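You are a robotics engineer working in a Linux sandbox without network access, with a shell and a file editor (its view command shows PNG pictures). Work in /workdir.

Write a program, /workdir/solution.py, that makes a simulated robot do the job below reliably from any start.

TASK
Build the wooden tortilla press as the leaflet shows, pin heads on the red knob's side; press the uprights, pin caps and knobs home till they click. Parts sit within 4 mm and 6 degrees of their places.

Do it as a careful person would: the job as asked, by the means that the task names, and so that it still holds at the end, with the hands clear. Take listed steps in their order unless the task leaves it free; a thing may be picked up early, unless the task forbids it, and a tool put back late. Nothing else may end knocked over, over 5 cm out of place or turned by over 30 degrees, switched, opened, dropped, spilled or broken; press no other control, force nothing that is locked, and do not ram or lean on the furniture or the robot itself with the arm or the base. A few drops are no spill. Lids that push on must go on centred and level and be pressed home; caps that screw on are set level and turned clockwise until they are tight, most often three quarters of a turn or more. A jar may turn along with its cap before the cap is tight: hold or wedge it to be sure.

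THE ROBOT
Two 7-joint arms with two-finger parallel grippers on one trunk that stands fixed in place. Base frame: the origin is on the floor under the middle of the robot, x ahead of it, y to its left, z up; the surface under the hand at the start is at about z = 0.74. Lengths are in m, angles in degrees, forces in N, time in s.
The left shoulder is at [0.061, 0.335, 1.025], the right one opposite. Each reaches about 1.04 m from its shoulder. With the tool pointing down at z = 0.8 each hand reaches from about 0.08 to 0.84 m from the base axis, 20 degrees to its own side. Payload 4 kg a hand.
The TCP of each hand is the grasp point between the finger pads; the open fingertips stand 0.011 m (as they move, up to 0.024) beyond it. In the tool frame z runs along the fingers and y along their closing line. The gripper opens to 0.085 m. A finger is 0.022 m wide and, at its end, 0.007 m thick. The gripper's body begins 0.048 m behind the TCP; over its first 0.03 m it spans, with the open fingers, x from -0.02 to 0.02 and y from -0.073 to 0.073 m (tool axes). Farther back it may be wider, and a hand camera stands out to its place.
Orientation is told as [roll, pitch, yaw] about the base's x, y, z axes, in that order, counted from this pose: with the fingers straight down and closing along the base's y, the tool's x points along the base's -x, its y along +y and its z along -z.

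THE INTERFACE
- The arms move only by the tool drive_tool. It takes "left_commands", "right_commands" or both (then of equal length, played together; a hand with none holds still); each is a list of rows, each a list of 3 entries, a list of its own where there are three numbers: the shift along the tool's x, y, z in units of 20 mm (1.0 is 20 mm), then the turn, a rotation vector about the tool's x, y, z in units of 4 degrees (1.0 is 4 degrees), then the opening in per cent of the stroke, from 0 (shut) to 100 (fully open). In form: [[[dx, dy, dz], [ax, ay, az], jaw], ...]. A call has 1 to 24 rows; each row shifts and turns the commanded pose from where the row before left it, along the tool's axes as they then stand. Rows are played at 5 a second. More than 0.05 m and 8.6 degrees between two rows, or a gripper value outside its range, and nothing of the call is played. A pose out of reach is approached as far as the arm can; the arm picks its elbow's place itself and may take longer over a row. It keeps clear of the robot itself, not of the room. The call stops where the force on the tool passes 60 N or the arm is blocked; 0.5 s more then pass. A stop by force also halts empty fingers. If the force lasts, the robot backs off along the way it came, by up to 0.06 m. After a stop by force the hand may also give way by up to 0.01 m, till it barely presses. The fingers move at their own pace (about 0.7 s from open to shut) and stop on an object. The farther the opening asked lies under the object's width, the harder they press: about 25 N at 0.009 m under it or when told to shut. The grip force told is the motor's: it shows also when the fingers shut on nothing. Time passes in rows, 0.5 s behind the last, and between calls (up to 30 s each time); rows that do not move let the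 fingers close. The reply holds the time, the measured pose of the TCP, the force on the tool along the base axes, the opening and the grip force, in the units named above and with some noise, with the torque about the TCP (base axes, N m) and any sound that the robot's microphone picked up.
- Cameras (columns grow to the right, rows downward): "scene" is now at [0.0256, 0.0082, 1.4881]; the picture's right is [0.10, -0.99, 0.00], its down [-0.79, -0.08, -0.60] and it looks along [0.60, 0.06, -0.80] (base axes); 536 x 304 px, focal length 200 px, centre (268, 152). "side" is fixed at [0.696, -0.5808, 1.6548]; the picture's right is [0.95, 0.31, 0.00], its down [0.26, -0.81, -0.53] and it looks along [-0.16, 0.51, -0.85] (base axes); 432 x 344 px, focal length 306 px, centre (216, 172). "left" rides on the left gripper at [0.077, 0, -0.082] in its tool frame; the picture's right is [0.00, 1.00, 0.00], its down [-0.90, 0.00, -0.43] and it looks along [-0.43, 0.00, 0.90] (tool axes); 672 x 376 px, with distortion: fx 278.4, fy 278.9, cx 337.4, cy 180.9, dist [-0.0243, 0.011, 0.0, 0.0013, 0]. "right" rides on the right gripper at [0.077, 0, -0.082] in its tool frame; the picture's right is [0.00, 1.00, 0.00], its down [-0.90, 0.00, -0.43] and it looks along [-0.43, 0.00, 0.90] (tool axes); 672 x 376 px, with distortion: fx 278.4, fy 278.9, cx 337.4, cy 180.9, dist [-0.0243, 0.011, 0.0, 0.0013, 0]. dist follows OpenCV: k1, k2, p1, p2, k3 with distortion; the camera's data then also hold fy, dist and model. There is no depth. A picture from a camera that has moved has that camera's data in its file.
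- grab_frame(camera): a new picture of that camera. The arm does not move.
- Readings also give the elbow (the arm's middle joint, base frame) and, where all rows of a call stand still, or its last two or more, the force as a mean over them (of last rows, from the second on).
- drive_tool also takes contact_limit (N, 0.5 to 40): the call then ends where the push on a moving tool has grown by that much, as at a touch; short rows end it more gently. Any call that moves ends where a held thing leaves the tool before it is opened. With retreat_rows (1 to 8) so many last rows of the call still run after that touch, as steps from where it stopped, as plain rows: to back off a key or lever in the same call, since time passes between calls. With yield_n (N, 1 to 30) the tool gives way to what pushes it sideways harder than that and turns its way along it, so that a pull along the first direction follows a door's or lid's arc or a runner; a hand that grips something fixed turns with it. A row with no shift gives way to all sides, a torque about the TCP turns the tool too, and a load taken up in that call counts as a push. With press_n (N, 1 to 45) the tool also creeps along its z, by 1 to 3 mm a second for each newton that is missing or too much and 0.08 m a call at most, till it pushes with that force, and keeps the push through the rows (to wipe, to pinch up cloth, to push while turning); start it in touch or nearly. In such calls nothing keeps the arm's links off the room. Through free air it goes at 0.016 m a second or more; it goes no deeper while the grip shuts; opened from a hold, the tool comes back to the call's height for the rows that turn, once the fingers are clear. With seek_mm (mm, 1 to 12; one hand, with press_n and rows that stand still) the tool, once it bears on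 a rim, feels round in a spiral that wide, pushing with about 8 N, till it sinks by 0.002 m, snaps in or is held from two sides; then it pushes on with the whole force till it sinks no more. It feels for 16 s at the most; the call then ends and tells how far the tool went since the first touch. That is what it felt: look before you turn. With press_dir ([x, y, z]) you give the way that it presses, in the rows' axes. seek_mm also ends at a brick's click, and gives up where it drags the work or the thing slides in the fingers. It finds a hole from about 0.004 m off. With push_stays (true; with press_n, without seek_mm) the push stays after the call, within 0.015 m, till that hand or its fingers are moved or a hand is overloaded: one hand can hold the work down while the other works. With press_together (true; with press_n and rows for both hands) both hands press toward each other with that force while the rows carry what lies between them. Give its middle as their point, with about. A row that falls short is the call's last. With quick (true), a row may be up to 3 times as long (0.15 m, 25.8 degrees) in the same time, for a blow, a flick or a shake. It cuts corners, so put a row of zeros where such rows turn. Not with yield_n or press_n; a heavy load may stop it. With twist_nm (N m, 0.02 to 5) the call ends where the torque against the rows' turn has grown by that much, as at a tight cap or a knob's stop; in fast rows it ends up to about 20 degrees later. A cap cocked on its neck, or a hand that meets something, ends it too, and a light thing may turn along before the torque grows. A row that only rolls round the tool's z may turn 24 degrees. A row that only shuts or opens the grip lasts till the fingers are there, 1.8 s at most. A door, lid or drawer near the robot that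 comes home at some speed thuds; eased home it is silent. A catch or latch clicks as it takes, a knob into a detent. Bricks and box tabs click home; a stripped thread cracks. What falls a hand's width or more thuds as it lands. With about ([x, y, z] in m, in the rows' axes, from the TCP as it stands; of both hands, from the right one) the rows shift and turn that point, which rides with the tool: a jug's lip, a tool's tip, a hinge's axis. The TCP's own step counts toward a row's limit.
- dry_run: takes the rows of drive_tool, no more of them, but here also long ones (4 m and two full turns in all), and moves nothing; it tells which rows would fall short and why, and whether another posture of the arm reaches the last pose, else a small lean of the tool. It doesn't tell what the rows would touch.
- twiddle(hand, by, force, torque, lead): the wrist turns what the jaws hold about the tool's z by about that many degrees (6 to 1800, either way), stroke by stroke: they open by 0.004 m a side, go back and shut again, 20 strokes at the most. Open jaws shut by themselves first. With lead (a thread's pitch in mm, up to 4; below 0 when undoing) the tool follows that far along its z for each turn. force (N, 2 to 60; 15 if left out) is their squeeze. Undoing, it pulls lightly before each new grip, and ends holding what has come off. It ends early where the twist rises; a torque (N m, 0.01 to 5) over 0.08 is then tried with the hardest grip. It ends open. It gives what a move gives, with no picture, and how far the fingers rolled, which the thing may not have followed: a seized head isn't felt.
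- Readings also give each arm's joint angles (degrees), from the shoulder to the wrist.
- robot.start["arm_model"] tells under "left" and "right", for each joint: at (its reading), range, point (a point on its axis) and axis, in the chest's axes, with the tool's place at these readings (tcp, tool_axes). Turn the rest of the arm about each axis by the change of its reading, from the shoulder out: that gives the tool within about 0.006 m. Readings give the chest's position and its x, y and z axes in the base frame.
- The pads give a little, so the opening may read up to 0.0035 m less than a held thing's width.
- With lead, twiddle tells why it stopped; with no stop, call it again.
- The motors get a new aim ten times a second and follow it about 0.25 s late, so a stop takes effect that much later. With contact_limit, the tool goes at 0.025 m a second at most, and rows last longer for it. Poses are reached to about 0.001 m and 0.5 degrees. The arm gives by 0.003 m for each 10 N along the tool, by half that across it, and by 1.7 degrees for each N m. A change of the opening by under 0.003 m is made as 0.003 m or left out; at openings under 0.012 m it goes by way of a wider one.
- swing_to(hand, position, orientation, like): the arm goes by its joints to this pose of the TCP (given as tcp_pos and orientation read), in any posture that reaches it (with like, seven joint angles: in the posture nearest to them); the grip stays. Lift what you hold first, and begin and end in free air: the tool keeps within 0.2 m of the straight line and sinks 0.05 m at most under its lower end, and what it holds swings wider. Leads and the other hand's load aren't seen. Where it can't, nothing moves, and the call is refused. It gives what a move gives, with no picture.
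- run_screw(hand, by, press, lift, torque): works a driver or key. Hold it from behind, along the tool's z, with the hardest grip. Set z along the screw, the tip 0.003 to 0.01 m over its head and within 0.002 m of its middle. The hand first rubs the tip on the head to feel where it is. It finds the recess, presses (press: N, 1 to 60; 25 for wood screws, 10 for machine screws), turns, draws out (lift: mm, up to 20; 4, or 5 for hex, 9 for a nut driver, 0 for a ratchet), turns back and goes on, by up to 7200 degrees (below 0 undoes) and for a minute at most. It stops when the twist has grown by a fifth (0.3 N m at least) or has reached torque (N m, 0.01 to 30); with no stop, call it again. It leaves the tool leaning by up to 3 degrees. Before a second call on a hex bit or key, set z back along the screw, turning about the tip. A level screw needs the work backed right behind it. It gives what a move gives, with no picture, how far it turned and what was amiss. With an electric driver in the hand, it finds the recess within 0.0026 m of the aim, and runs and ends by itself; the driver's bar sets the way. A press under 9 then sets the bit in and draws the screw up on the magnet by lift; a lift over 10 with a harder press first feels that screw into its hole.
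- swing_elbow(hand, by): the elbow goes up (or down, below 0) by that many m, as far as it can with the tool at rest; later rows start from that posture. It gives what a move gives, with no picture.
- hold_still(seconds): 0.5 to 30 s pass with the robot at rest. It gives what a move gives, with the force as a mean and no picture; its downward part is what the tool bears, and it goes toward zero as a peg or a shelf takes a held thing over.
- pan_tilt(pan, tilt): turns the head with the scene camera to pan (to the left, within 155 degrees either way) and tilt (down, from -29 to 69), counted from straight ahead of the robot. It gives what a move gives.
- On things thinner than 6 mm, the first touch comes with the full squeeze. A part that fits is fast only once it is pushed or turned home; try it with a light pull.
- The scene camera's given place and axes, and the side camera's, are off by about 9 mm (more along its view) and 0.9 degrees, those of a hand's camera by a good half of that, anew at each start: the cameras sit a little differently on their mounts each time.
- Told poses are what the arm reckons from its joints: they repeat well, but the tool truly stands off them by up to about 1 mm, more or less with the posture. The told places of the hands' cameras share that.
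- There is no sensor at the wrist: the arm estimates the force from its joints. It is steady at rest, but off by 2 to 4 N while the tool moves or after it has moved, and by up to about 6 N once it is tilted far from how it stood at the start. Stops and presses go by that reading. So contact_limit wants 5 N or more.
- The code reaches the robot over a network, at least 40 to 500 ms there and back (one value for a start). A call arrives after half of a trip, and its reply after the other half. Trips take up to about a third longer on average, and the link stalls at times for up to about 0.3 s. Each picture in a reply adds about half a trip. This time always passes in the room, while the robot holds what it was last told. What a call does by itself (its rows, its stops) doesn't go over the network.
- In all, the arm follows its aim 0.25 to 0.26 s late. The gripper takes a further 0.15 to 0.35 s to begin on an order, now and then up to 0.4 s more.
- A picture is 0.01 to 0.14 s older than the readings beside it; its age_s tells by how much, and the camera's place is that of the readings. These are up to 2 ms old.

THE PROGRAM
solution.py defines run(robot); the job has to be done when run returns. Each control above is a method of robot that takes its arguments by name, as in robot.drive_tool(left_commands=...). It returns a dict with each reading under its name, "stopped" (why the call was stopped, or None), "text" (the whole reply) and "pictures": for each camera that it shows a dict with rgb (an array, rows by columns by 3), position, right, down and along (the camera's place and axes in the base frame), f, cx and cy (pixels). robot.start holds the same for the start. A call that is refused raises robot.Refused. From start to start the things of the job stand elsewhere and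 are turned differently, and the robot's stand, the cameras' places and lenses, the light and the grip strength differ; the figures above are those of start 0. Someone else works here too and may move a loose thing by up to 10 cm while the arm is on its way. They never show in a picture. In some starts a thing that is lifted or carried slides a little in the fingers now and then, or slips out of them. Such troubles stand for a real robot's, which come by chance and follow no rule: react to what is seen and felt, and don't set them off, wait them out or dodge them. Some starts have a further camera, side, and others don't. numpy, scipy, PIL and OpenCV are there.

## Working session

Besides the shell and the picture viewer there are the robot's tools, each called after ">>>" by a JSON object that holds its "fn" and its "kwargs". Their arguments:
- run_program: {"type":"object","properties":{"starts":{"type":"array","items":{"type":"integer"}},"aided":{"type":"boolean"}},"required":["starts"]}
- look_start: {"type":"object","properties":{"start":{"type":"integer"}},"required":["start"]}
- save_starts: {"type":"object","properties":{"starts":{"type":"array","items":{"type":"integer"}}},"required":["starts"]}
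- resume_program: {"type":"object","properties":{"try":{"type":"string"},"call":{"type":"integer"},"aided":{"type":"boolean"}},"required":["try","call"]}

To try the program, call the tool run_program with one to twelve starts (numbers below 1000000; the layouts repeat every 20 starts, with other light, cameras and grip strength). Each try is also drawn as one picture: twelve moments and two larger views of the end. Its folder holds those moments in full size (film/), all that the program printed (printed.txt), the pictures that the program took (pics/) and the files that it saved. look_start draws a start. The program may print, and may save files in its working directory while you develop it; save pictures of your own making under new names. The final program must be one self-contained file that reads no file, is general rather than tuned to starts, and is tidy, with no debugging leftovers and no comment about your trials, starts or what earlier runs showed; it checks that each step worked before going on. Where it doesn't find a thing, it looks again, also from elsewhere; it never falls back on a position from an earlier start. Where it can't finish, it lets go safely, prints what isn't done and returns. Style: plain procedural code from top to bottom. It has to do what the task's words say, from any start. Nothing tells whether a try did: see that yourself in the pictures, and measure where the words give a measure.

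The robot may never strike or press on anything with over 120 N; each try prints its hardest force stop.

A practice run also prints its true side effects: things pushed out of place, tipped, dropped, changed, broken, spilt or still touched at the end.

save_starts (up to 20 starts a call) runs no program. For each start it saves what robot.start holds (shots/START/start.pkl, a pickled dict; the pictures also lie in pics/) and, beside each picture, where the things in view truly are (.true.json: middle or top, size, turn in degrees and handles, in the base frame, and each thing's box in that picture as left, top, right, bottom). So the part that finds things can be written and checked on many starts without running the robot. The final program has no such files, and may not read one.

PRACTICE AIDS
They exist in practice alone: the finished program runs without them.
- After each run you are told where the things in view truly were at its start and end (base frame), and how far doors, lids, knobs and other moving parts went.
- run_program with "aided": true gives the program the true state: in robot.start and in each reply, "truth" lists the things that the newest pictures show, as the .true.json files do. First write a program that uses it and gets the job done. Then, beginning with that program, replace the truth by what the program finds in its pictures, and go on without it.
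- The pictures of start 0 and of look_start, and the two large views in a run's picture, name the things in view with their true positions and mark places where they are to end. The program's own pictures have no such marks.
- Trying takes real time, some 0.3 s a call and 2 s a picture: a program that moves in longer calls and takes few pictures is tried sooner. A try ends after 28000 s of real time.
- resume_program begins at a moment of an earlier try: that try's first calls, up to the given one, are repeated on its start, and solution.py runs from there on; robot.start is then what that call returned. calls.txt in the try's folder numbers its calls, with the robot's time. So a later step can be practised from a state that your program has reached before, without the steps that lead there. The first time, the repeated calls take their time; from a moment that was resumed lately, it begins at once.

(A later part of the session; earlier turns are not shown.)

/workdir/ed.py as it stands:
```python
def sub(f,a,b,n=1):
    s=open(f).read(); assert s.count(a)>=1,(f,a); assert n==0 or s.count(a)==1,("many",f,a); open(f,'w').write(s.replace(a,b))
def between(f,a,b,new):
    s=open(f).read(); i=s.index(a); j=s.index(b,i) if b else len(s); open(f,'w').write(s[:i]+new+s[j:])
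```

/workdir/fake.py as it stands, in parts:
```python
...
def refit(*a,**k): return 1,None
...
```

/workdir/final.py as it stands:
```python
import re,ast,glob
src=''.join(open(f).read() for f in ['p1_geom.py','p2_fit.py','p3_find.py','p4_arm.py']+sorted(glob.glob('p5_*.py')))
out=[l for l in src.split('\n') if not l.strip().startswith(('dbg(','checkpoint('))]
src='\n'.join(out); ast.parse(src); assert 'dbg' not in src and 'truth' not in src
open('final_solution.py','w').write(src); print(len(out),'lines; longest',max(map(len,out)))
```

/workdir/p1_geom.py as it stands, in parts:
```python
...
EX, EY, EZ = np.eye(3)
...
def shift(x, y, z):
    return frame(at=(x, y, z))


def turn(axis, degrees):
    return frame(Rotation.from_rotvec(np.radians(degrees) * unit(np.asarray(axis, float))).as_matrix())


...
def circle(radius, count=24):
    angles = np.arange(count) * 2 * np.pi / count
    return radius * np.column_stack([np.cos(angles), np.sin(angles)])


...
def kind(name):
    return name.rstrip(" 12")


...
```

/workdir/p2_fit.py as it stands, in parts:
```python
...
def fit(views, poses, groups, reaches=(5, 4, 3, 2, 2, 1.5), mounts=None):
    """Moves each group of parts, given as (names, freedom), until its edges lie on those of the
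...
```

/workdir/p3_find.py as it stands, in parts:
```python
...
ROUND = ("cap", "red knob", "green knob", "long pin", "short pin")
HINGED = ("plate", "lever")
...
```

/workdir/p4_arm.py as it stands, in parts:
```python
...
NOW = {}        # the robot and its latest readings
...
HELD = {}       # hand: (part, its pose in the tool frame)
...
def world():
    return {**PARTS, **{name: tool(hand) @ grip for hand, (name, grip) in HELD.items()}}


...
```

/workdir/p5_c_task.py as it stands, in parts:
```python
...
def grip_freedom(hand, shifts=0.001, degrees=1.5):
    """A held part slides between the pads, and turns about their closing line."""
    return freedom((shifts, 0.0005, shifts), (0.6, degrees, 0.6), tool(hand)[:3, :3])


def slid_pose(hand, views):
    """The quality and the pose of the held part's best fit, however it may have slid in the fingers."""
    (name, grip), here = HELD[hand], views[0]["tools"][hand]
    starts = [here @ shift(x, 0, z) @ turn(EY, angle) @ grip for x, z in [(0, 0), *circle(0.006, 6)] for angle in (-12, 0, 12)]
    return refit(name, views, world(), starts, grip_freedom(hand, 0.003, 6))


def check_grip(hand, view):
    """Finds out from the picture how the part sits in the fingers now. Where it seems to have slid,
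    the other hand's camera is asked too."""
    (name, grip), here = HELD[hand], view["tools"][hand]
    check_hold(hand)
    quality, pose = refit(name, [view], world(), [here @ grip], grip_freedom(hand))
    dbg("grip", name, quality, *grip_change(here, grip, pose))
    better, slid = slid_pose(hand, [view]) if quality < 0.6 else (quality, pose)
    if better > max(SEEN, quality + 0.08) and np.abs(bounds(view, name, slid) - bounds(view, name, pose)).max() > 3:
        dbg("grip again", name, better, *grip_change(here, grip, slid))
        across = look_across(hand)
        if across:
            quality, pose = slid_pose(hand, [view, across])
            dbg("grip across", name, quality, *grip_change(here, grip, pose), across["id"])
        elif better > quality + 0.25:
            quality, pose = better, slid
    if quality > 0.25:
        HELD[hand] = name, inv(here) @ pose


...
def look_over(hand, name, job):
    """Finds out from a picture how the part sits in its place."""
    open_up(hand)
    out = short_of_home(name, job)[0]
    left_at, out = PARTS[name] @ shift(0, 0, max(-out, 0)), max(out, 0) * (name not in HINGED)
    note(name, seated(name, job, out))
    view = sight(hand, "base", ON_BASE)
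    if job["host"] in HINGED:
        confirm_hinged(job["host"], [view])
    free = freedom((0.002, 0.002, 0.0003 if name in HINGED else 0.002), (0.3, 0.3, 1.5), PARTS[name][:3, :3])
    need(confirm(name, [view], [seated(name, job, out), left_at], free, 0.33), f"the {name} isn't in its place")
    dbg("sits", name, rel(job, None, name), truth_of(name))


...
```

View /workdir/pics/a.png

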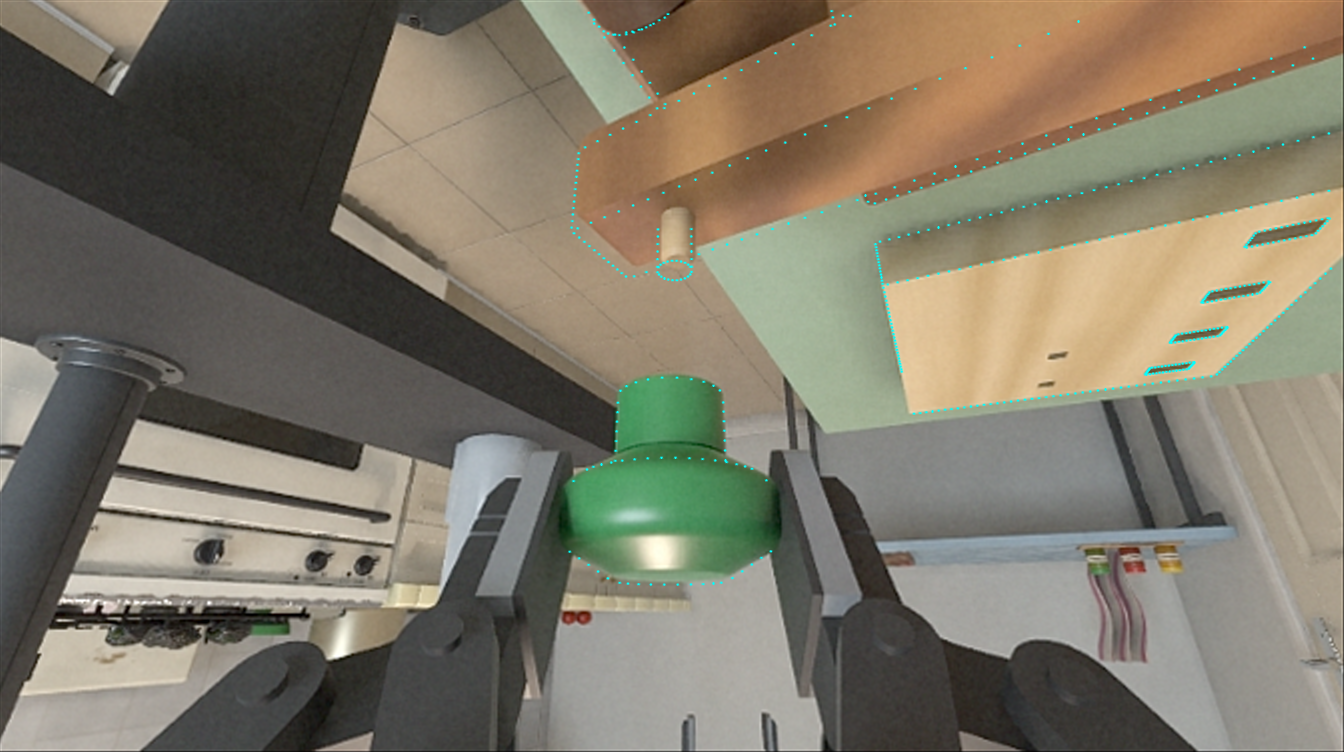

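```bash
cd /workdir && ls runs/033_start61/film | head -30; ls runs/033_start61/pics | tail -4; cat > e.py <<'EOF'
from ed import *
f='p5_c_task.py'
between(f,'def slid_pose(hand, views):','def check_grip','''def slid_pose(hand, views):
    """The quality and the pose of the held part's best fit. That it has slid in the fingers is believed only
    where that fits clearly better."""
    (name, grip), here = HELD[hand], views[0]["tools"][hand]
    starts = [here @ shift(x, 0, z) @ turn(EY, angle) @ grip for x, z in [(0, 0), *circle(0.006, 6)] for angle in (-12, 0, 12)]
    kept = refit(name, views, world(), [here @ grip], grip_freedom(hand))
    slid = refit(name, views, world(), starts, grip_freedom(hand, 0.003, 6))
    return slid if slid[0] > (1.22 if kind(name) in ROUND else 1.05) * kept[0] else kept


''')
sub(f,'''max(out, 0) * (name not in HINGED)
''','''max(out, 0) * (name not in HINGED and not NOW["clicked"])
''')
EOF
python3 e.py; grep -n "^ROUND" p1_geom.py
```

```text
00_0s.png
01_34s.png
02_109s.png
03_173s.png
04_245s.png
05_390s.png
06_536s.png
07_828s.png
08_970s.png
09_1135s.png
10_1396s.png
11_1581s.png
980_right.json
980_right.png
986_right.json
986_right.png
```

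```bash
cd /workdir && python3 final.py && (python3 -m pyflakes final_solution.py || true) && cat p1_geom.py
```

```text
2437 lines; longest 158
"""Builds the wooden tortilla press in the order of its leaflet.

Every part has a small model of convex solids. Colour finds the parts in the hand cameras'
pictures, the models' edges place them exactly, and a height map of the table tells which
grasps and paths are free. Poses are 4 x 4 matrices in the base frame; lengths are in m.
"""
import cv2
import numpy as np
from scipy.spatial import ConvexHull
from scipy.spatial.transform import Rotation

HANDS = ("left", "right")
OTHER = {"left": "right", "right": "left"}
EX, EY, EZ = np.eye(3)
STROKE = 0.085
TOOL_DOWN = np.diag([-1.0, 1.0, -1.0])


# ---------------------------------------------------------------- poses

def unit(v):
    return v / np.maximum(np.linalg.norm(v, axis=-1, keepdims=True), 1e-12)


def frame(rotation=None, at=(0, 0, 0)):
    pose = np.eye(4)
    pose[:3, 3] = at
    if rotation is not None:
        pose[:3, :3] = rotation
    return pose


def shift(x, y, z):
    return frame(at=(x, y, z))


def turn(axis, degrees):
    return frame(Rotation.from_rotvec(np.radians(degrees) * unit(np.asarray(axis, float))).as_matrix())


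def moved(pose, by):
    return frame(at=by) @ pose


def inv(pose):
    return np.linalg.inv(pose)


def carry(pose, points):
    return points @ pose[:3, :3].T + pose[:3, 3]


def rotvec(rotation):
    return Rotation.from_matrix(rotation).as_rotvec()


def apart(a, b):
    """Distance (m) and angle (degrees) between two poses."""
    return np.linalg.norm(a[:3, 3] - b[:3, 3]), np.degrees(np.linalg.norm(rotvec(a[:3, :3].T @ b[:3, :3])))


def twisted(pose, twist, about):
    rotation = Rotation.from_rotvec(twist[3:]).as_matrix()
    return frame(rotation, about + twist[:3] - rotation @ about) @ pose


# ---------------------------------------------------------------- shapes

def box(x, y, z):
    return np.array([[a, b, c] for a in x for b in y for c in z], float)


def circle(radius, count=24):
    angles = np.arange(count) * 2 * np.pi / count
    return radius * np.column_stack([np.cos(angles), np.sin(angles)])


def lathe(*profile):
    """Points of a body turned about z, from (radius, z) pairs."""
    return np.vstack([np.column_stack([circle(r), np.full(24, z)]) for r, z in profile])


def slab(half, outline):
    """Points of an outline in (y, z), drawn out along x."""
    return np.array([[x, y, z] for x in (-half, half) for y, z in outline])


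def solid(points):
    hull = ConvexHull(points)
    edges = []
    for i, neighbours in enumerate(hull.neighbors):
        for k, j in enumerate(neighbours):
            if j > i and hull.equations[i, :3] @ hull.equations[j, :3] < 0.9999:
                a, b = points[np.delete(hull.simplices[i], k)]
                edges.append([a, b, hull.equations[i, :3], hull.equations[j, :3]])
    corners = points[hull.vertices]
    middle = (corners.min(0) + corners.max(0)) / 2
    return {"planes": np.unique(np.round(hull.equations, 6), axis=0), "corners": corners, "edges": edges,
            "faces": points[hull.simplices], "middle": middle,
            "radius": np.linalg.norm(corners - middle, axis=1).max()}


def mark(loop, normal):
    """Edges of an outline that lies in a face, such as the rim of a hole."""
    return [[a, b, normal, normal] for a, b in zip(loop, np.roll(loop, 1, axis=0))]


def slot(x, y, half=(0.0063, 0.0123)):
    return mark(np.array([[x + a * half[0], y + b * half[1], 0] for a, b in ((-1, -1), (1, -1), (1, 1), (-1, 1))]), EZ)


def bore(half, y, z):
    rim = circle(SINK_RADIUS, 16) + (y, z)
    return [e for s in (-1, 1) for e in mark(np.column_stack([np.full(16, s * half), rim]), s * EX)]


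def skin(solids, spacing):
    """Points spread over the surface of the solids."""
    points = []
    for body in solids:
        for face in body["faces"]:
            a, b, c = np.roll(face, -np.argmin([np.linalg.norm(face[i - 1] - face[i - 2]) for i in range(3)]), axis=0)
            s = np.linspace(0, 1, int(max(np.linalg.norm(b - a), np.linalg.norm(c - a)) / spacing * 1.5) + 2)
            t = np.linspace(0, 1, int(np.linalg.norm(c - b) / spacing * 1.5) + 2)
            points.append((a + s[:, None, None] * (b - a + t[None, :, None] * (c - b))).reshape(-1, 3))
    points = np.vstack(points)
    cells = np.round(points / spacing)
    order = np.argsort(-np.abs(points - points.mean(0)).sum(1))
    kept = points[order][np.unique(cells[order], axis=0, return_index=True)[1]]
    return np.vstack([kept] + [body["corners"] for body in solids])


def model(colour, bodies, marks=(), spacing=0.002):
    """A part: its solids, and sample points along every edge that a picture may show."""
    solids = [solid(points) for points in bodies]
    samples = []
    for a, b, n1, n2 in [e for body in solids for e in body["edges"]] + list(marks):
        length = np.linalg.norm(b - a)
        count = max(1, int(round(length / (spacing if length > 0.03 else 0.002))))
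        samples += [[a + (b - a) * (k + 0.5) / count, (b - a) / length, n1, n2] for k in range(count)]
    at, along, n1, n2 = np.array(samples).transpose(1, 0, 2)
    bend = (n1 * n2).sum(1)
    corners = np.vstack([body["corners"] for body in solids])
    return {"colour": colour, "solids": solids, "corners": corners, "at": at, "along": along, "n1": n1, "n2": n2,
            "sharp": (bend < 0.6) | (bend > 0.99999), "middle": (corners.min(0) + corners.max(0)) / 2,
            "size": np.ptp(corners, axis=0)}


# ---------------------------------------------------------------- the kit

SINK_RADIUS = 0.0062
TENON = 0.018
CHEEK_X, POST_X, SLOT_Y = 0.034, 0.022, 0.110
CHEEK_HOLE, POST_HOLE = 0.020, 0.060
BASE_THICK, BLOCK_THICK, BOARD_THICK = 0.032, 0.028, 0.006
PLATE_PEG = np.array([0.057, -0.0575, 0.020])
LEVER_PEG = np.array([0.0, 0.228, 0.013])
PEG_HEIGHT = 0.012
PIN_HEAD = 0.014
PIN_SHAFT = {"long pin": 0.099, "short pin": 0.075}
CAP_HEIGHT = 0.016
SOCKET_X, SOCKET_Y = (-0.085, -0.028, 0.028, 0.085), 0.07


def upright(hole):
    arch = [(-0.018, 0), (0.018, 0)] + [(y, hole + z) for y, z in circle(0.018) if z > -1e-9]
    tenon = box((-0.006, 0.006), (-0.012, 0.012), (-TENON, 0.002))
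    return model("dark", [slab(0.009, arch), tenon], bore(0.009, 0, hole))


def stud(colour, height, bodies=(), marks=()):
    """A pin's head or its cap: a short cylinder with a flat, chamfered end."""
    end = (0.0095, height)
    return model(colour, [lathe((0.011, 0), (0.011, height - 0.0019), end), *bodies], [*mark(lathe(end), EZ), *marks])


def pin(shaft):
    step = 0.011 - shaft
    return stud("steel", PIN_HEAD, [lathe((0.005, 0.001), (0.005, step + 0.001), (0.004, step)),
                                    lathe((0.0036, step + 0.001), (0.0036, 0.002 - shaft), (0.002, -shaft))])


def knob(colour, *head):
    return model(colour, [lathe((0.011, 0), (0.011, head[0][1] + 0.001)), lathe(*head)], mark(lathe((0.0043, 0)), -EZ))


def peg(at):
    return lathe((0.004, -0.001), (0.004, PEG_HEIGHT)) + at


MODELS = {
    "base": model("wood", [box((-0.09, 0.09), (-0.14, 0.14), (-BASE_THICK, 0))],
                  [e for s in (-1, 1) for e in slot(s * CHEEK_X, SLOT_Y) + slot(s * POST_X, -SLOT_Y)], 0.005),
    "plate": model("wood", [box((-0.085, 0.085), (-0.085, 0.085), (0, 0.020)),
                            box((-0.012, 0.012), (-0.070, 0.074), (0.019, 0.047)),
                            slab(0.024, [(0.0665, 0.004), (0.0665, 0.036)] + list(circle(0.016) + (SLOT_Y, CHEEK_HOLE))),
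                            peg(PLATE_PEG)], bore(0.024, SLOT_Y, CHEEK_HOLE), 0.004),
    "lever": model("wood", [slab(0.012, [(0.250, -0.013), (0.250, 0.013)] + list(circle(0.013))), peg(LEVER_PEG)],
                   bore(0.012, 0, 0), 0.004),
    "cheek": upright(CHEEK_HOLE),
    "post": upright(POST_HOLE),
    "long pin": pin(PIN_SHAFT["long pin"]),
    "short pin": pin(PIN_SHAFT["short pin"]),
    "cap": stud("brass", CAP_HEIGHT, marks=mark(lathe((0.004, 0)), -EZ)),
    "red knob": knob("red", (0.0114, 0.015), (0.0138, 0.020), (0.0137, 0.022), (0.0124, 0.025), (0.0085, 0.0278)),
    "green knob": knob("green", (0.018, 0.0175), (0.021, 0.0212), (0.021, 0.0255), (0.0197, 0.030), (0.0105, 0.0358)),
    "block": model("pale", [box((-0.115, 0.115), (-0.105, 0.105), (-BLOCK_THICK, 0))],
                   [e for x in SOCKET_X for e in slot(x, SOCKET_Y, (0.0067, 0.0127))], 0.005),
    "board": model("white", [box((-0.135, 0.135), (-0.15, 0.15), (-BOARD_THICK, 0))], (), 0.008),
    "leaflet": model("white", [slab(0.21, [(0, 0), (0.135, 0.265), (0.193, 0)])], (), 0.01),
}


def kind(name):
    return name.rstrip(" 12")


def shape(name):
    return MODELS[kind(name)]


# ---------------------------------------------------------------- the gripper

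def tip_reach(gap):
    """How far the fingertips stand beyond the TCP at this opening."""
    return np.sqrt(0.0572 ** 2 - (gap / 2 - 0.0052) ** 2) - 0.0328


def finger_bodies(gap):
    half, tip, share = gap / 2, tip_reach(gap), gap / STROKE
    knuckle = (0.056 + 0.012 * share ** 0.8, -0.062 - 0.026 * share)
    links = [(half + 0.001, tip - 0.040), (half + 0.014, tip - 0.039), (half + 0.032, tip - 0.043),
             (half + 0.033, tip - 0.053), (0.006, -0.078), (0.035, -0.097)] + list(circle(0.007, 6) + knuckle)
    one = [box((-0.011, 0.011), (half, half + 0.007), (tip - 0.0375, tip)),
           slab(0.008, [(half + 0.006, tip - 0.004), (half + 0.012, tip - 0.006), (half + 0.014, tip - 0.040),
                        (half + 0.006, tip - 0.040)]),
           slab(0.0195, links)]
    return [points * (1, side, 1) for points in one for side in (1, -1)]


HAND_BODIES = [slab(0.0195, [(-0.02, -0.047), (0.02, -0.047), (-0.042, -0.08), (0.042, -0.08), (-0.04, -0.1), (0.04, -0.1)]),
               lathe((0.039, -0.096), (0.039, -0.16)),
               lathe((0.041, -0.16), (0.046, -0.35)),
               box((-0.058, -0.03), (-0.019, 0.019), (-0.12, -0.082)),
               np.array([[x, y, z] for y in (-0.016, 0.016) for x, z in
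                         ((0.066, -0.094), (0.091, -0.082), (0.102, -0.105), (0.077, -0.118), (0.036, -0.126))]),
               box((0.03, 0.088), (-0.046, 0.046), (-0.171, -0.142))]
python3.13: No module named pyflakes
```

```bash
cd /workdir && sed -n 1,218p p3_find.py; echo ......; sed -n 263,340p p3_find.py
```

```text
# ---------------------------------------------------------------- finding parts

# Shades of each material, as middle and spread of log(r / g), log(r * b / g ** 2) and log(g),
# all counted from the table's own green.
SHADES = {
    "table": [((0.01, 0.01, -0.1), (0.035, 0.035, 0.35)), ((0.07, 0.12, 0.2), (0.025, 0.04, 0.15))],
    "wood": [((0.52, 0.34, -0.45), (0.06, 0.07, 0.3)), ((0.36, 0.40, 0.0), (0.06, 0.045, 0.2))],
    "dark": [((0.45, 0.38, -1.0), (0.06, 0.06, 0.22)), ((0.36, 0.38, -0.7), (0.05, 0.04, 0.15))],
    "pale": [((0.31, 0.17, 0.05), (0.04, 0.04, 0.25))],
    "white": [((0.16, 0.28, 0.3), (0.035, 0.03, 0.22))],
    "brass": [((0.44, -0.32, -0.3), (0.07, 0.12, 0.35)), ((0.2, -0.05, 0.5), (0.07, 0.1, 0.17))],
    "steel": [((0.19, 0.29, -0.1), (0.04, 0.04, 0.4))],
    "red": [((1.1, 1.08, -0.8), (0.17, 0.16, 0.4))],
    "green": [((-0.52, -0.92, -0.15), (0.12, 0.2, 0.35))],
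}
MATERIALS = list(SHADES)
SEARCH_CORNER, SEARCH_SIZE = np.array([0.15, -0.75]), np.array([0.95, 1.55])
SOCKETS = [shift(x, SOCKET_Y, 0) for x in SOCKET_X]
PIN_HOLES = [shift(x, -0.005, -0.022) for x in SOCKET_X[2:]]
RESTING = {"cheek": (turn(EY, 90), turn(EX, 90), np.eye(4)), "post": (turn(EY, 90), turn(EX, 90), np.eye(4)),
           "cap": (np.eye(4), turn(EX, 90), turn(EX, 180)),
           "red knob": (np.eye(4), turn(EX, 78), turn(EX, 180)), "green knob": (np.eye(4), turn(EX, 65), turn(EX, 180)),
           "long pin": (turn(EX, 86),), "short pin": (turn(EX, 85),)}
ROUND = ("cap", "red knob", "green knob", "long pin", "short pin")
HINGED = ("plate", "lever")
FLOORED = ("base", "block", "board", "leaflet")
GREEN = {}      # hand: the table's colour as its camera last saw it


def likeness(view):
    """For each material, how well each pixel suits it, from 0 to 1."""
    if "likeness" not in view:
        logs = np.log(cv2.GaussianBlur(view["rgb"], (0, 0), 0.8) + 8)
        tint = np.dstack([logs[..., 0] - logs[..., 1], logs[..., 0] + logs[..., 2] - 2 * logs[..., 1], logs[..., 1]])
        green = tint[(tint[..., 0] < -0.05) & (tint[..., 0] > -0.35) & (tint[..., 1] < -0.12) & (tint[..., 2] > 3.9)]
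        if len(green) > 0.06 * tint[..., 0].size or view["hand"] not in GREEN:
            GREEN[view["hand"]] = np.median(green, axis=0) if len(green) else np.median(tint, axis=(0, 1))
        tint -= GREEN[view["hand"]]
        off = [np.min([(((tint - np.float32(middle)) / np.float32(spread)) ** 2).sum(2) for middle, spread in shades], axis=0)
               for shades in SHADES.values()]
        view["likeness"] = (1 / (1 + (np.array(off) / 10) ** 2)).astype(np.float16)
    return view["likeness"]


def paint(canvas, view, corners, value):
    pixels, local = project(view, corners)
    if local[:, 2].max() > 0.02:
        cv2.fillConvexPoly(canvas, cv2.convexHull(np.clip(pixels, -9999, 9999).round().astype(np.int32)), value)


def expected(view, poses, level=9.0):
    """The material that each pixel should show, as far as things are known; -1 where it tells nothing,
    as on the hands and on things above the level."""
    canvas = np.full(view["rgb"].shape[:2], -1 if "outline" in TABLE else 0, np.int16)
    if "outline" in TABLE:
        outline = TABLE["outline"] - 0.012 * unit(TABLE["outline"] - TABLE["outline"].mean(0))
        rim = np.linspace(outline, np.roll(outline, 1, axis=0), 30).reshape(-1, 3)
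        ahead = project(view, rim)[1][:, 2] > 0.03
        if ahead.any():
            paint(canvas, view, rim[ahead], 0)
    for height, name in sorted((carry(pose, shape(n)["middle"])[2] * (n != "leaflet"), n) for n, pose in poses.items()):
        value = -1 if name == "leaflet" or height > level else MATERIALS.index(shape(name)["colour"])
        for body in shape(name)["solids"]:
            corners = body["corners"] + 0.15 * (name == "leaflet") * (body["corners"] - body["middle"])
            paint(canvas, view, carry(poses[name], corners), value)
    for pose, body in hand_solids(view):
        paint(canvas, view, carry(pose, body["corners"]), -1)
    return canvas


def evidence(view, colour, poses, level=9.0):
    """For each pixel, how much better the colour explains it than what is known; and whether it tells at all."""
    known, like = expected(view, poses, level), likeness(view)
    lead = like[MATERIALS.index(colour)].astype(np.float32) - np.take_along_axis(like, np.maximum(known, 0)[None], 0)[0]
    return np.dstack([lead * (known >= 0), known >= 0]).astype(np.float32)


def from_above(views, maps, corner, cells, cell, levels):
    """The mean of the views' maps over a level grid, taken at each of the heights."""
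    total = 0
    for view, image in zip(views, maps):
        lens = view["lens"] @ inv(camera(view))[:3]
        for z in levels:
            warp = lens @ [[0, cell, corner[0]], [cell, 0, corner[1]], [0, 0, z], [0, 0, 1]]
            ahead = warp[2, 0] * np.arange(cells[1]) + warp[2, 1] * np.arange(cells[0])[:, None] + warp[2, 2] > 0.03
            total = total + ahead[..., None] * cv2.warpPerspective(image, warp, (cells[1], cells[0]),
                                                                   flags=cv2.INTER_LINEAR | cv2.WARP_INVERSE_MAP)
    return total[..., 0] / (total[..., 1] + 0.3 * len(levels))


def find_table(views):
    """Notes the outline of the green top."""
    TABLE.pop("outline", None)
    maps = [np.dstack([likeness(view)[0] * (expected(view, {}) == 0), expected(view, {}) == 0]).astype(np.float32) for view in views]
    green = from_above(views, maps, SEARCH_CORNER, (SEARCH_SIZE / 0.004).astype(int), 0.004, [TABLE["z"]]) > 0.4
    green = cv2.morphologyEx(green.astype(np.uint8), cv2.MORPH_OPEN, np.ones((5, 5)))
    hull = cv2.convexHull(np.argwhere(green).astype(np.int32))[:, 0] * 0.004 + SEARCH_CORNER
    TABLE["outline"] = np.column_stack([hull, np.full(len(hull), TABLE["z"])])


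def footprint(name, pose, cell):
    """A template of what the part covers from above, about its middle, with a rim that counts against it."""
    half = int(np.linalg.norm(shape(name)["size"]) / 2 / cell) + 4
    mask = np.zeros((2 * half + 1, 2 * half + 1), np.uint8)
    for body in shape(name)["solids"]:
        cells = ((body["corners"] - shape(name)["middle"]) @ pose[:2, :3].T / cell + half)[:, ::-1]
        cv2.fillConvexPoly(mask, cv2.convexHull((cells * 16).round().astype(np.int32)), 1, shift=4)
    return (1.3 * mask - 0.3 * cv2.dilate(mask, np.ones((5, 5)))).astype(np.float32) / mask.sum()


def patches(views, maps, zone):
    """The spots where the colour shows within the zone, the largest first: the middle of each, and its box."""
    cells = np.ceil((zone[1] - zone[0]) / 0.005).astype(int)
    lead = np.max([from_above(views, maps, zone[0], cells, 0.005, [TABLE["z"] + z]) for z in (0.012, 0.04, 0.07)], axis=0)
    spots = (cv2.blur(lead.astype(np.float32), (2, 2)) > 0.17).astype(np.uint8)
    count, labels, boxes, _ = cv2.connectedComponentsWithStats(cv2.dilate(spots, np.ones((9, 9))))
    weights, *moments = (np.bincount(labels.ravel(), ((spots * lead ** 2 + 1e-9) * by).ravel(), count) for by in (1, *np.indices(cells)))
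    return [(zone[0] + 0.005 * np.array(moments)[:, k] / weights[k], zone[0] + 0.005 * np.cumsum(boxes[k, :4].reshape(2, 2), 0)[:, ::-1])
            for k in 1 + np.argsort(-weights[1:])]


def guesses(name, views, maps, top, zone, count):
    """Poses in which the part would rest on something and cover the most of its colour."""
    part, found = shape(name), []
    cell = 0.005 if part["size"][:2].min() > 0.1 else 0.0025
    for corner, far in [zone] if name in FLOORED else [patch[1] for patch in patches(views, maps, zone)[:4]]:
        cells = np.ceil((far - corner) / cell).astype(int)
        spots = corner + cell * np.indices(cells).transpose(1, 2, 0)
        support = cv2.medianBlur(height_at(top, spots), 5)
        for rest in RESTING.get(kind(name), [np.eye(4)]):
            corners = (part["corners"] - part["middle"]) @ rest[:3, :3].T
            under, height = -corners[:, 2].min(), np.ptp(corners[:, 2])
            plain = kind(name) in ROUND and abs(rest[2, 2]) > 0.99
            yaws = np.linspace(0, 360, 1 if plain else 2 * int(np.clip(np.ptp(corners[:, :2]) * 200, 12, 45)), endpoint=False)
            yaws = yaws[np.abs(yaws - 270) < 45] if name == "leaflet" else yaws
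            turned = [turn(EZ, yaw) @ rest for yaw in yaws]
            for level in TABLE["z"] + np.array([0.002, 0.03, 0.06]):
                carried = np.abs(support - level) < 0.015
                if not carried.any():
                    continue
                shares = np.array([0.0] if name == "leaflet" else [0.3] if name == "plate" else [0.3, 0.6, 0.9])
                lead = from_above(views, maps, corner, cells, cell, level + height * shares).astype(np.float32)
                scores = carried * np.array([cv2.filter2D(lead, -1, footprint(name, pose, cell), borderType=cv2.BORDER_CONSTANT)
                                             for pose in turned])
                for _ in range(count):
                    k, i, j = np.unravel_index(scores.argmax(), scores.shape)
                    place = frame(at=np.append(spots[i, j], support[i, j] + under))
                    found.append((scores[k, i, j] * np.sqrt(np.prod(np.ptp(corners[:, :2], axis=0))),
                                  place @ turned[k] @ frame(at=-part["middle"])))
                    scores[np.abs((yaws - yaws[k] + 180) % 360 - 180) < 22, max(i - 4, 0):i + 5, max(j - 4, 0):j + 5] = 0
    found.sort(key=lambda f: -f[0])
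    return [pose for score, pose in found[:2 * count] if score > 0.3 * max(found[0][0], 0.002)]


def clearance(name, points):
    """About how far points in the part's frame are outside it; below 0 within it."""
    return np.min([(points @ body["planes"][:, :3].T + body["planes"][:, 3]).max(1) for body in shape(name)["solids"]], axis=0)


def probes(name, rim, chance):
    """Points within the part and in a rim around it, counted from its middle, and what each counts for."""
    points = chance.uniform(-1, 1, (6000, 3)) * (shape(name)["size"] / 2 + rim)
    out = clearance(name, points + shape(name)["middle"])
    return np.vstack([points[out < 0][:120], points[(out > 0.3 * rim) & (out < rim)][:120]]), np.repeat([1, -0.5], 120) / 120


def tumbles(name, views, maps, top, spot, count=6):
    """Poses of any tilt near the spot, in which the part fills the space where its colour shows from all sides."""
    size, chance = np.linalg.norm(shape(name)["size"]), np.random.default_rng(0)
    cell, half = 0.0012 + size / 80, 0.03 + 0.6 * size
    corner, cells = np.append(spot[:2] - half, TABLE["z"] - cell), (int(2 * half / cell),) * 2
    levels = np.arange(corner[2], spot[2] + 0.1, cell)
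    space = np.stack([from_above(views, maps, corner, cells, cell, [z]) for z in levels], axis=2)
    support = height_at(cv2.erode(top, np.ones((5, 5))), corner[:2] + cell * np.indices(cells).transpose(1, 2, 0))
    space[levels < support[..., None] - 0.001] = -0.5
    points, weights = probes(name, 3 * cell, chance)

    def score(rotations, places):
        at = ((points @ rotations.transpose(0, 2, 1) + places[:, None] - corner) / cell + 0.5).astype(int)
        return space.ravel()[np.ravel_multi_index(np.moveaxis(at, 2, 0), space.shape, mode="clip")] @ weights

    likely = np.maximum(space.ravel().astype(float), 0) ** 3 + 1e-12
    rotations = Rotation.from_quat(chance.normal(size=(6000, 4))).as_matrix()
    places = corner + cell * np.transpose(np.unravel_index(chance.choice(len(likely), 6000, p=likely / likely.sum()), space.shape))
    places -= (rotations @ points[chance.integers(0, 120, 6000), :, None])[..., 0]
    scores = score(rotations, places)
    for scale in np.geomspace(1, 0.1, 120):
        keep = np.argsort(-scores)[:int(100 + 500 * scale ** 2)]
        rotations, places, scores = rotations[keep], places[keep], scores[keep]
        spread = scale * chance.random((len(keep), 2, 3)) ** 2 * chance.normal(size=(len(keep), 2, 3))
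        turned, shifted = rotations @ Rotation.from_rotvec(1.5 * spread[:, 0]).as_matrix(), places + (0.01 + 0.2 * size) * spread[:, 1]
        tried = score(turned, shifted)
        better = tried > scores
        rotations[better], places[better], scores[better] = turned[better], shifted[better], tried[better]
    found = []
    for k in np.argsort(-scores):
        pose = frame(rotations[k], places[k]) @ frame(at=-shape(name)["middle"])
        if len(found) < count and all(unlike(name, pose, other) for other in found):
            found.append(pose)
    return found


def unlike(name, a, b):
    """Whether two poses of the part differ by more than a fit of its edges would mend."""
    ends = shape(name)["middle"] + np.diag(shape(name)["size"])[2 * (kind(name) in ROUND):] / 2
    return np.linalg.norm(carry(a, ends) - carry(b, ends), axis=1).max() > 0.005


def seats(name, poses):
    """Poses in which the part would stand in the socket block."""
    if "block" not in poses:
        return []
    if name in PIN_SHAFT:
        return [poses["block"] @ hole @ shift(0, 0, PIN_SHAFT[name]) for hole in PIN_HOLES]
    return [poses["block"] @ socket for socket in SOCKETS] if kind(name) in ("cheek", "post") else []

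......

def search(names, views, poses, zone, reaches=(5, 4, 3, 2, 1.5, 1.5), count=8):
    """The best find of any one of the named parts within the zone: its quality, name and pose."""
    finds, top = [(0, None, None)], heights({} if names[0] in FLOORED else poses)
    for name in {kind(n): n for n in names[::-1]}.values():
        maps = [evidence(view, shape(name)["colour"], poses) for view in views]
        finds += [judge(name, pose, views, maps, poses, reaches, likely=name in PIN_SHAFT) for pose in seats(name, poses)]
        for pose in guesses(name, views, maps, top, zone, count):
            quality, _, pose = judge(name, pose, views, maps, poses, reaches)
            finds.append((quality * (0.75 if shape(name)["colour"] != "dark" and pose[2, 2] < 0.9 else 1), name, pose))
    return max(finds, key=lambda find: find[0])


def hole_shows(name, pose, views, poses):
    """How clearly the views show the cap's hole where this pose has it; below 0 where that end is plain."""
    part, total = shape(name), 0.0
    for view in views:
        index = visible_edges(view, name, {**poses, name: pose})
        index = index[np.linalg.norm(part["at"][index, :2], axis=1) < 0.005]
        if len(index):
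            strength = match_edges(view, carry(pose, part["at"][index]), part["along"][index] @ pose[:3, :3].T, 2)[1]
            total += (strength - 0.08).sum() * (unit(camera(view)[:3, 3] - pose[:3, 3]) @ pose[:3, 2]) ** 2
    return total


def make_out(name, views, poses, spot, hints):
    """The best fit near the spot, however the part may lie there: its quality, name and pose."""
    maps, top = [evidence(view, shape(name)["colour"], poses) for view in views], heights(poses)
    zone = spot[:2] + np.outer((-1, 1), (1, 1)) * (0.03 + 0.6 * np.linalg.norm(shape(name)["size"]))
    free, reaches = freedom((0.003,) * 3, (min(0.4 / shape(name)["size"].max(), 12),) * 3), (8, 6, 4, 3, 2, 1.5, 1.5)
    fits = [judge(name, pose, views, maps, poses, reaches, likely=True) for pose in hints
            if np.linalg.norm(carry(pose, shape(name)["middle"]) - spot) < 0.08]
    starts, chance = guesses(name, views, maps, top, zone, 3) + tumbles(name, views, maps, top, spot), np.random.default_rng(0)
    for stage in range(3):
        fits += [judge(name, pose, views, maps, poses, reaches, free) for pose in starts]
        fits = sorted((f for f in fits if stage == 0 or not upside_down(name, f[2])), key=lambda f: -f[0])
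        if stage == 0:
            starts = [alike for _, _, pose in fits[:2] for alike in look_alikes(name, pose)]
        else:
            starts = [twisted(pose, 0.7 * free @ chance.normal(size=6), carry(pose, shape(name)["middle"])) for _, _, pose in fits[:2] * 4]
    dbg("make out", name, spot, np.array([f[0] for f in fits[:12:2]]).round(2))
    quality, _, pose = fits[0]
    if kind(name) == "cap":
        pose = max(look_alikes(name, pose), key=lambda alike: hole_shows(name, alike, views, poses))
    return quality, name, pose


def refit(name, views, poses, starts, free=None):
    """The quality and the pose of the part's best fit from any of these poses on."""
    others = {n: pose for n, pose in poses.items() if n not in with_riders(name, starts[0])}
    maps = [evidence(view, shape(name)["colour"], others, carry(starts[0], shape(name)["middle"])[2] + 0.002) for view in views]
    fits = [judge(name, pose, views, maps, others, reaches, free, True)
            for pose in starts for reaches in ((4, 3, 2, 1.5, 1.5), (10, 7, 5, 3, 2, 1.5, 1.5))]
    return max(fits, key=lambda f: f[0])[::2]


def upside_down(name, pose):
    """The plate and the lever don't come to lie so."""
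    return name in HINGED and pose[2, 2] < -0.6


def look_alikes(name, pose):
    """The pose, and those that the part's outline can hardly be told from."""
    pivot, yaws, rolls = shape(name)["middle"], (0, 180), (0,)
    if name == "plate":
        pivot, yaws, rolls = 0.01 * EZ, (0, 90, 180, 270), (0, 180)
    elif name == "lever":
        pivot, rolls = pivot * EY, (0, 90, 180, 270)
    elif name not in FLOORED:
        yaws, rolls = (0, 90), (0, 180)
    alikes = [pose @ frame(at=pivot) @ turn(EZ, yaw) @ turn(EY, roll) @ frame(at=-pivot) for yaw in yaws for roll in rolls]
    return [alike for alike in alikes if not upside_down(name, alike)]
```

```bash
cd /workdir && cat > lint.py <<'EOF'
import ast,re,collections
src=open('final_solution.py').read(); T=ast.parse(src)
loads=collections.Counter(n.id for n in ast.walk(T) if isinstance(n,ast.Name) and isinstance(n.ctx,ast.Load))
for n in T.body:
    names=[n.name] if isinstance(n,ast.FunctionDef) else [x.id for t in getattr(n,'targets',[]) for x in ast.walk(t) if isinstance(x,ast.Name)]
    for x in names:
        if not loads[x] and x!='run': print('unused global',x)
tops=collections.Counter(n.name for n in T.body if isinstance(n,ast.FunctionDef)); print([k for k,c in tops.items() if c>1])
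for f in [n for n in ast.walk(T) if isinstance(n,ast.FunctionDef)]:
    L={n.id for n in ast.walk(f) if isinstance(n,ast.Name) and isinstance(n.ctx,ast.Load)}|{n.target.id for n in ast.walk(f) if isinstance(n,ast.AugAssign) and isinstance(n.target,ast.Name)}
    S={n.id for n in ast.walk(f) if isinstance(n,ast.Name) and isinstance(n.ctx,ast.Store)}|{a.arg for a in f.args.args}
    for x in S-L-{'_'}: print('unused',f.name,x)
    for x in S&set(tops): print('shadows',f.name,x)
for i,l in enumerate(src.split('\n')):
    if len(l)>140: print('long',i+1,len(l),l.strip()[:70])
print(re.findall(r'\n\n\n\n',src).__len__(),'triple blanks')
EOF
python3 lint.py; grep -o 'NOW\[[^]]*\]\|NOW.get([^)]*)\|NOW.pop([^)]*)' final_solution.py | sort | uniq -c
```

```text
[]
shadows pin step
shadows tip_reach gap
shadows finger_bodies gap
shadows fit step
shadows act line
shadows follow step
shadows postures line
shadows line step
shadows chain step
shadows rows_along jaw
shadows slide step
shadows view_poses sight
shadows drag press
unused line_up_across quality
long 1126 155 ends += [within_reach(hand, frame(end[:3, :3], np.append(here[:2, 3], 
long 1430 141 stops = [frame(at=face[:3, 2] * out + share * np.array(by)) @ poses fo
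long 1485 158 return {"cost": costs[k], "pick": min(s.min() for s in starts.values()
long 1561 148 if name in BUILT or name in ("lever", "leaflet") or not (abs(pose[2, u
long 1734 141 need(confirm("base", views, [last] + near + look_alikes("base", last i
long 1985 150 (cost,), ((_, goal),), (opening,) = holds(hand, name, [actual_grasp(ha
0 triple blanks
      1 NOW.get("clicked")
      1 NOW.get(hand + " jaw", 100.0)
      1 NOW.pop("choice", None)
      1 NOW["choice"]
      8 NOW["clicked"]
      4 NOW["robot"]
      1 NOW["stopped"]
      1 NOW["text"]
      3 NOW[hand + " grasp"]
      1 NOW[hand + " jaw"]
      2 NOW[hand + " origin"]
      1 NOW[hand + "_elbow"]
      1 NOW[hand + "_finger_gap"]
      1 NOW[hand + "_force"]
      1 NOW[hand + "_gripper_force"]
      1 NOW[hand + "_joint angles"]
      1 NOW[hand + "_orientation"]
      1 NOW[hand + "_tcp_pos"]
```

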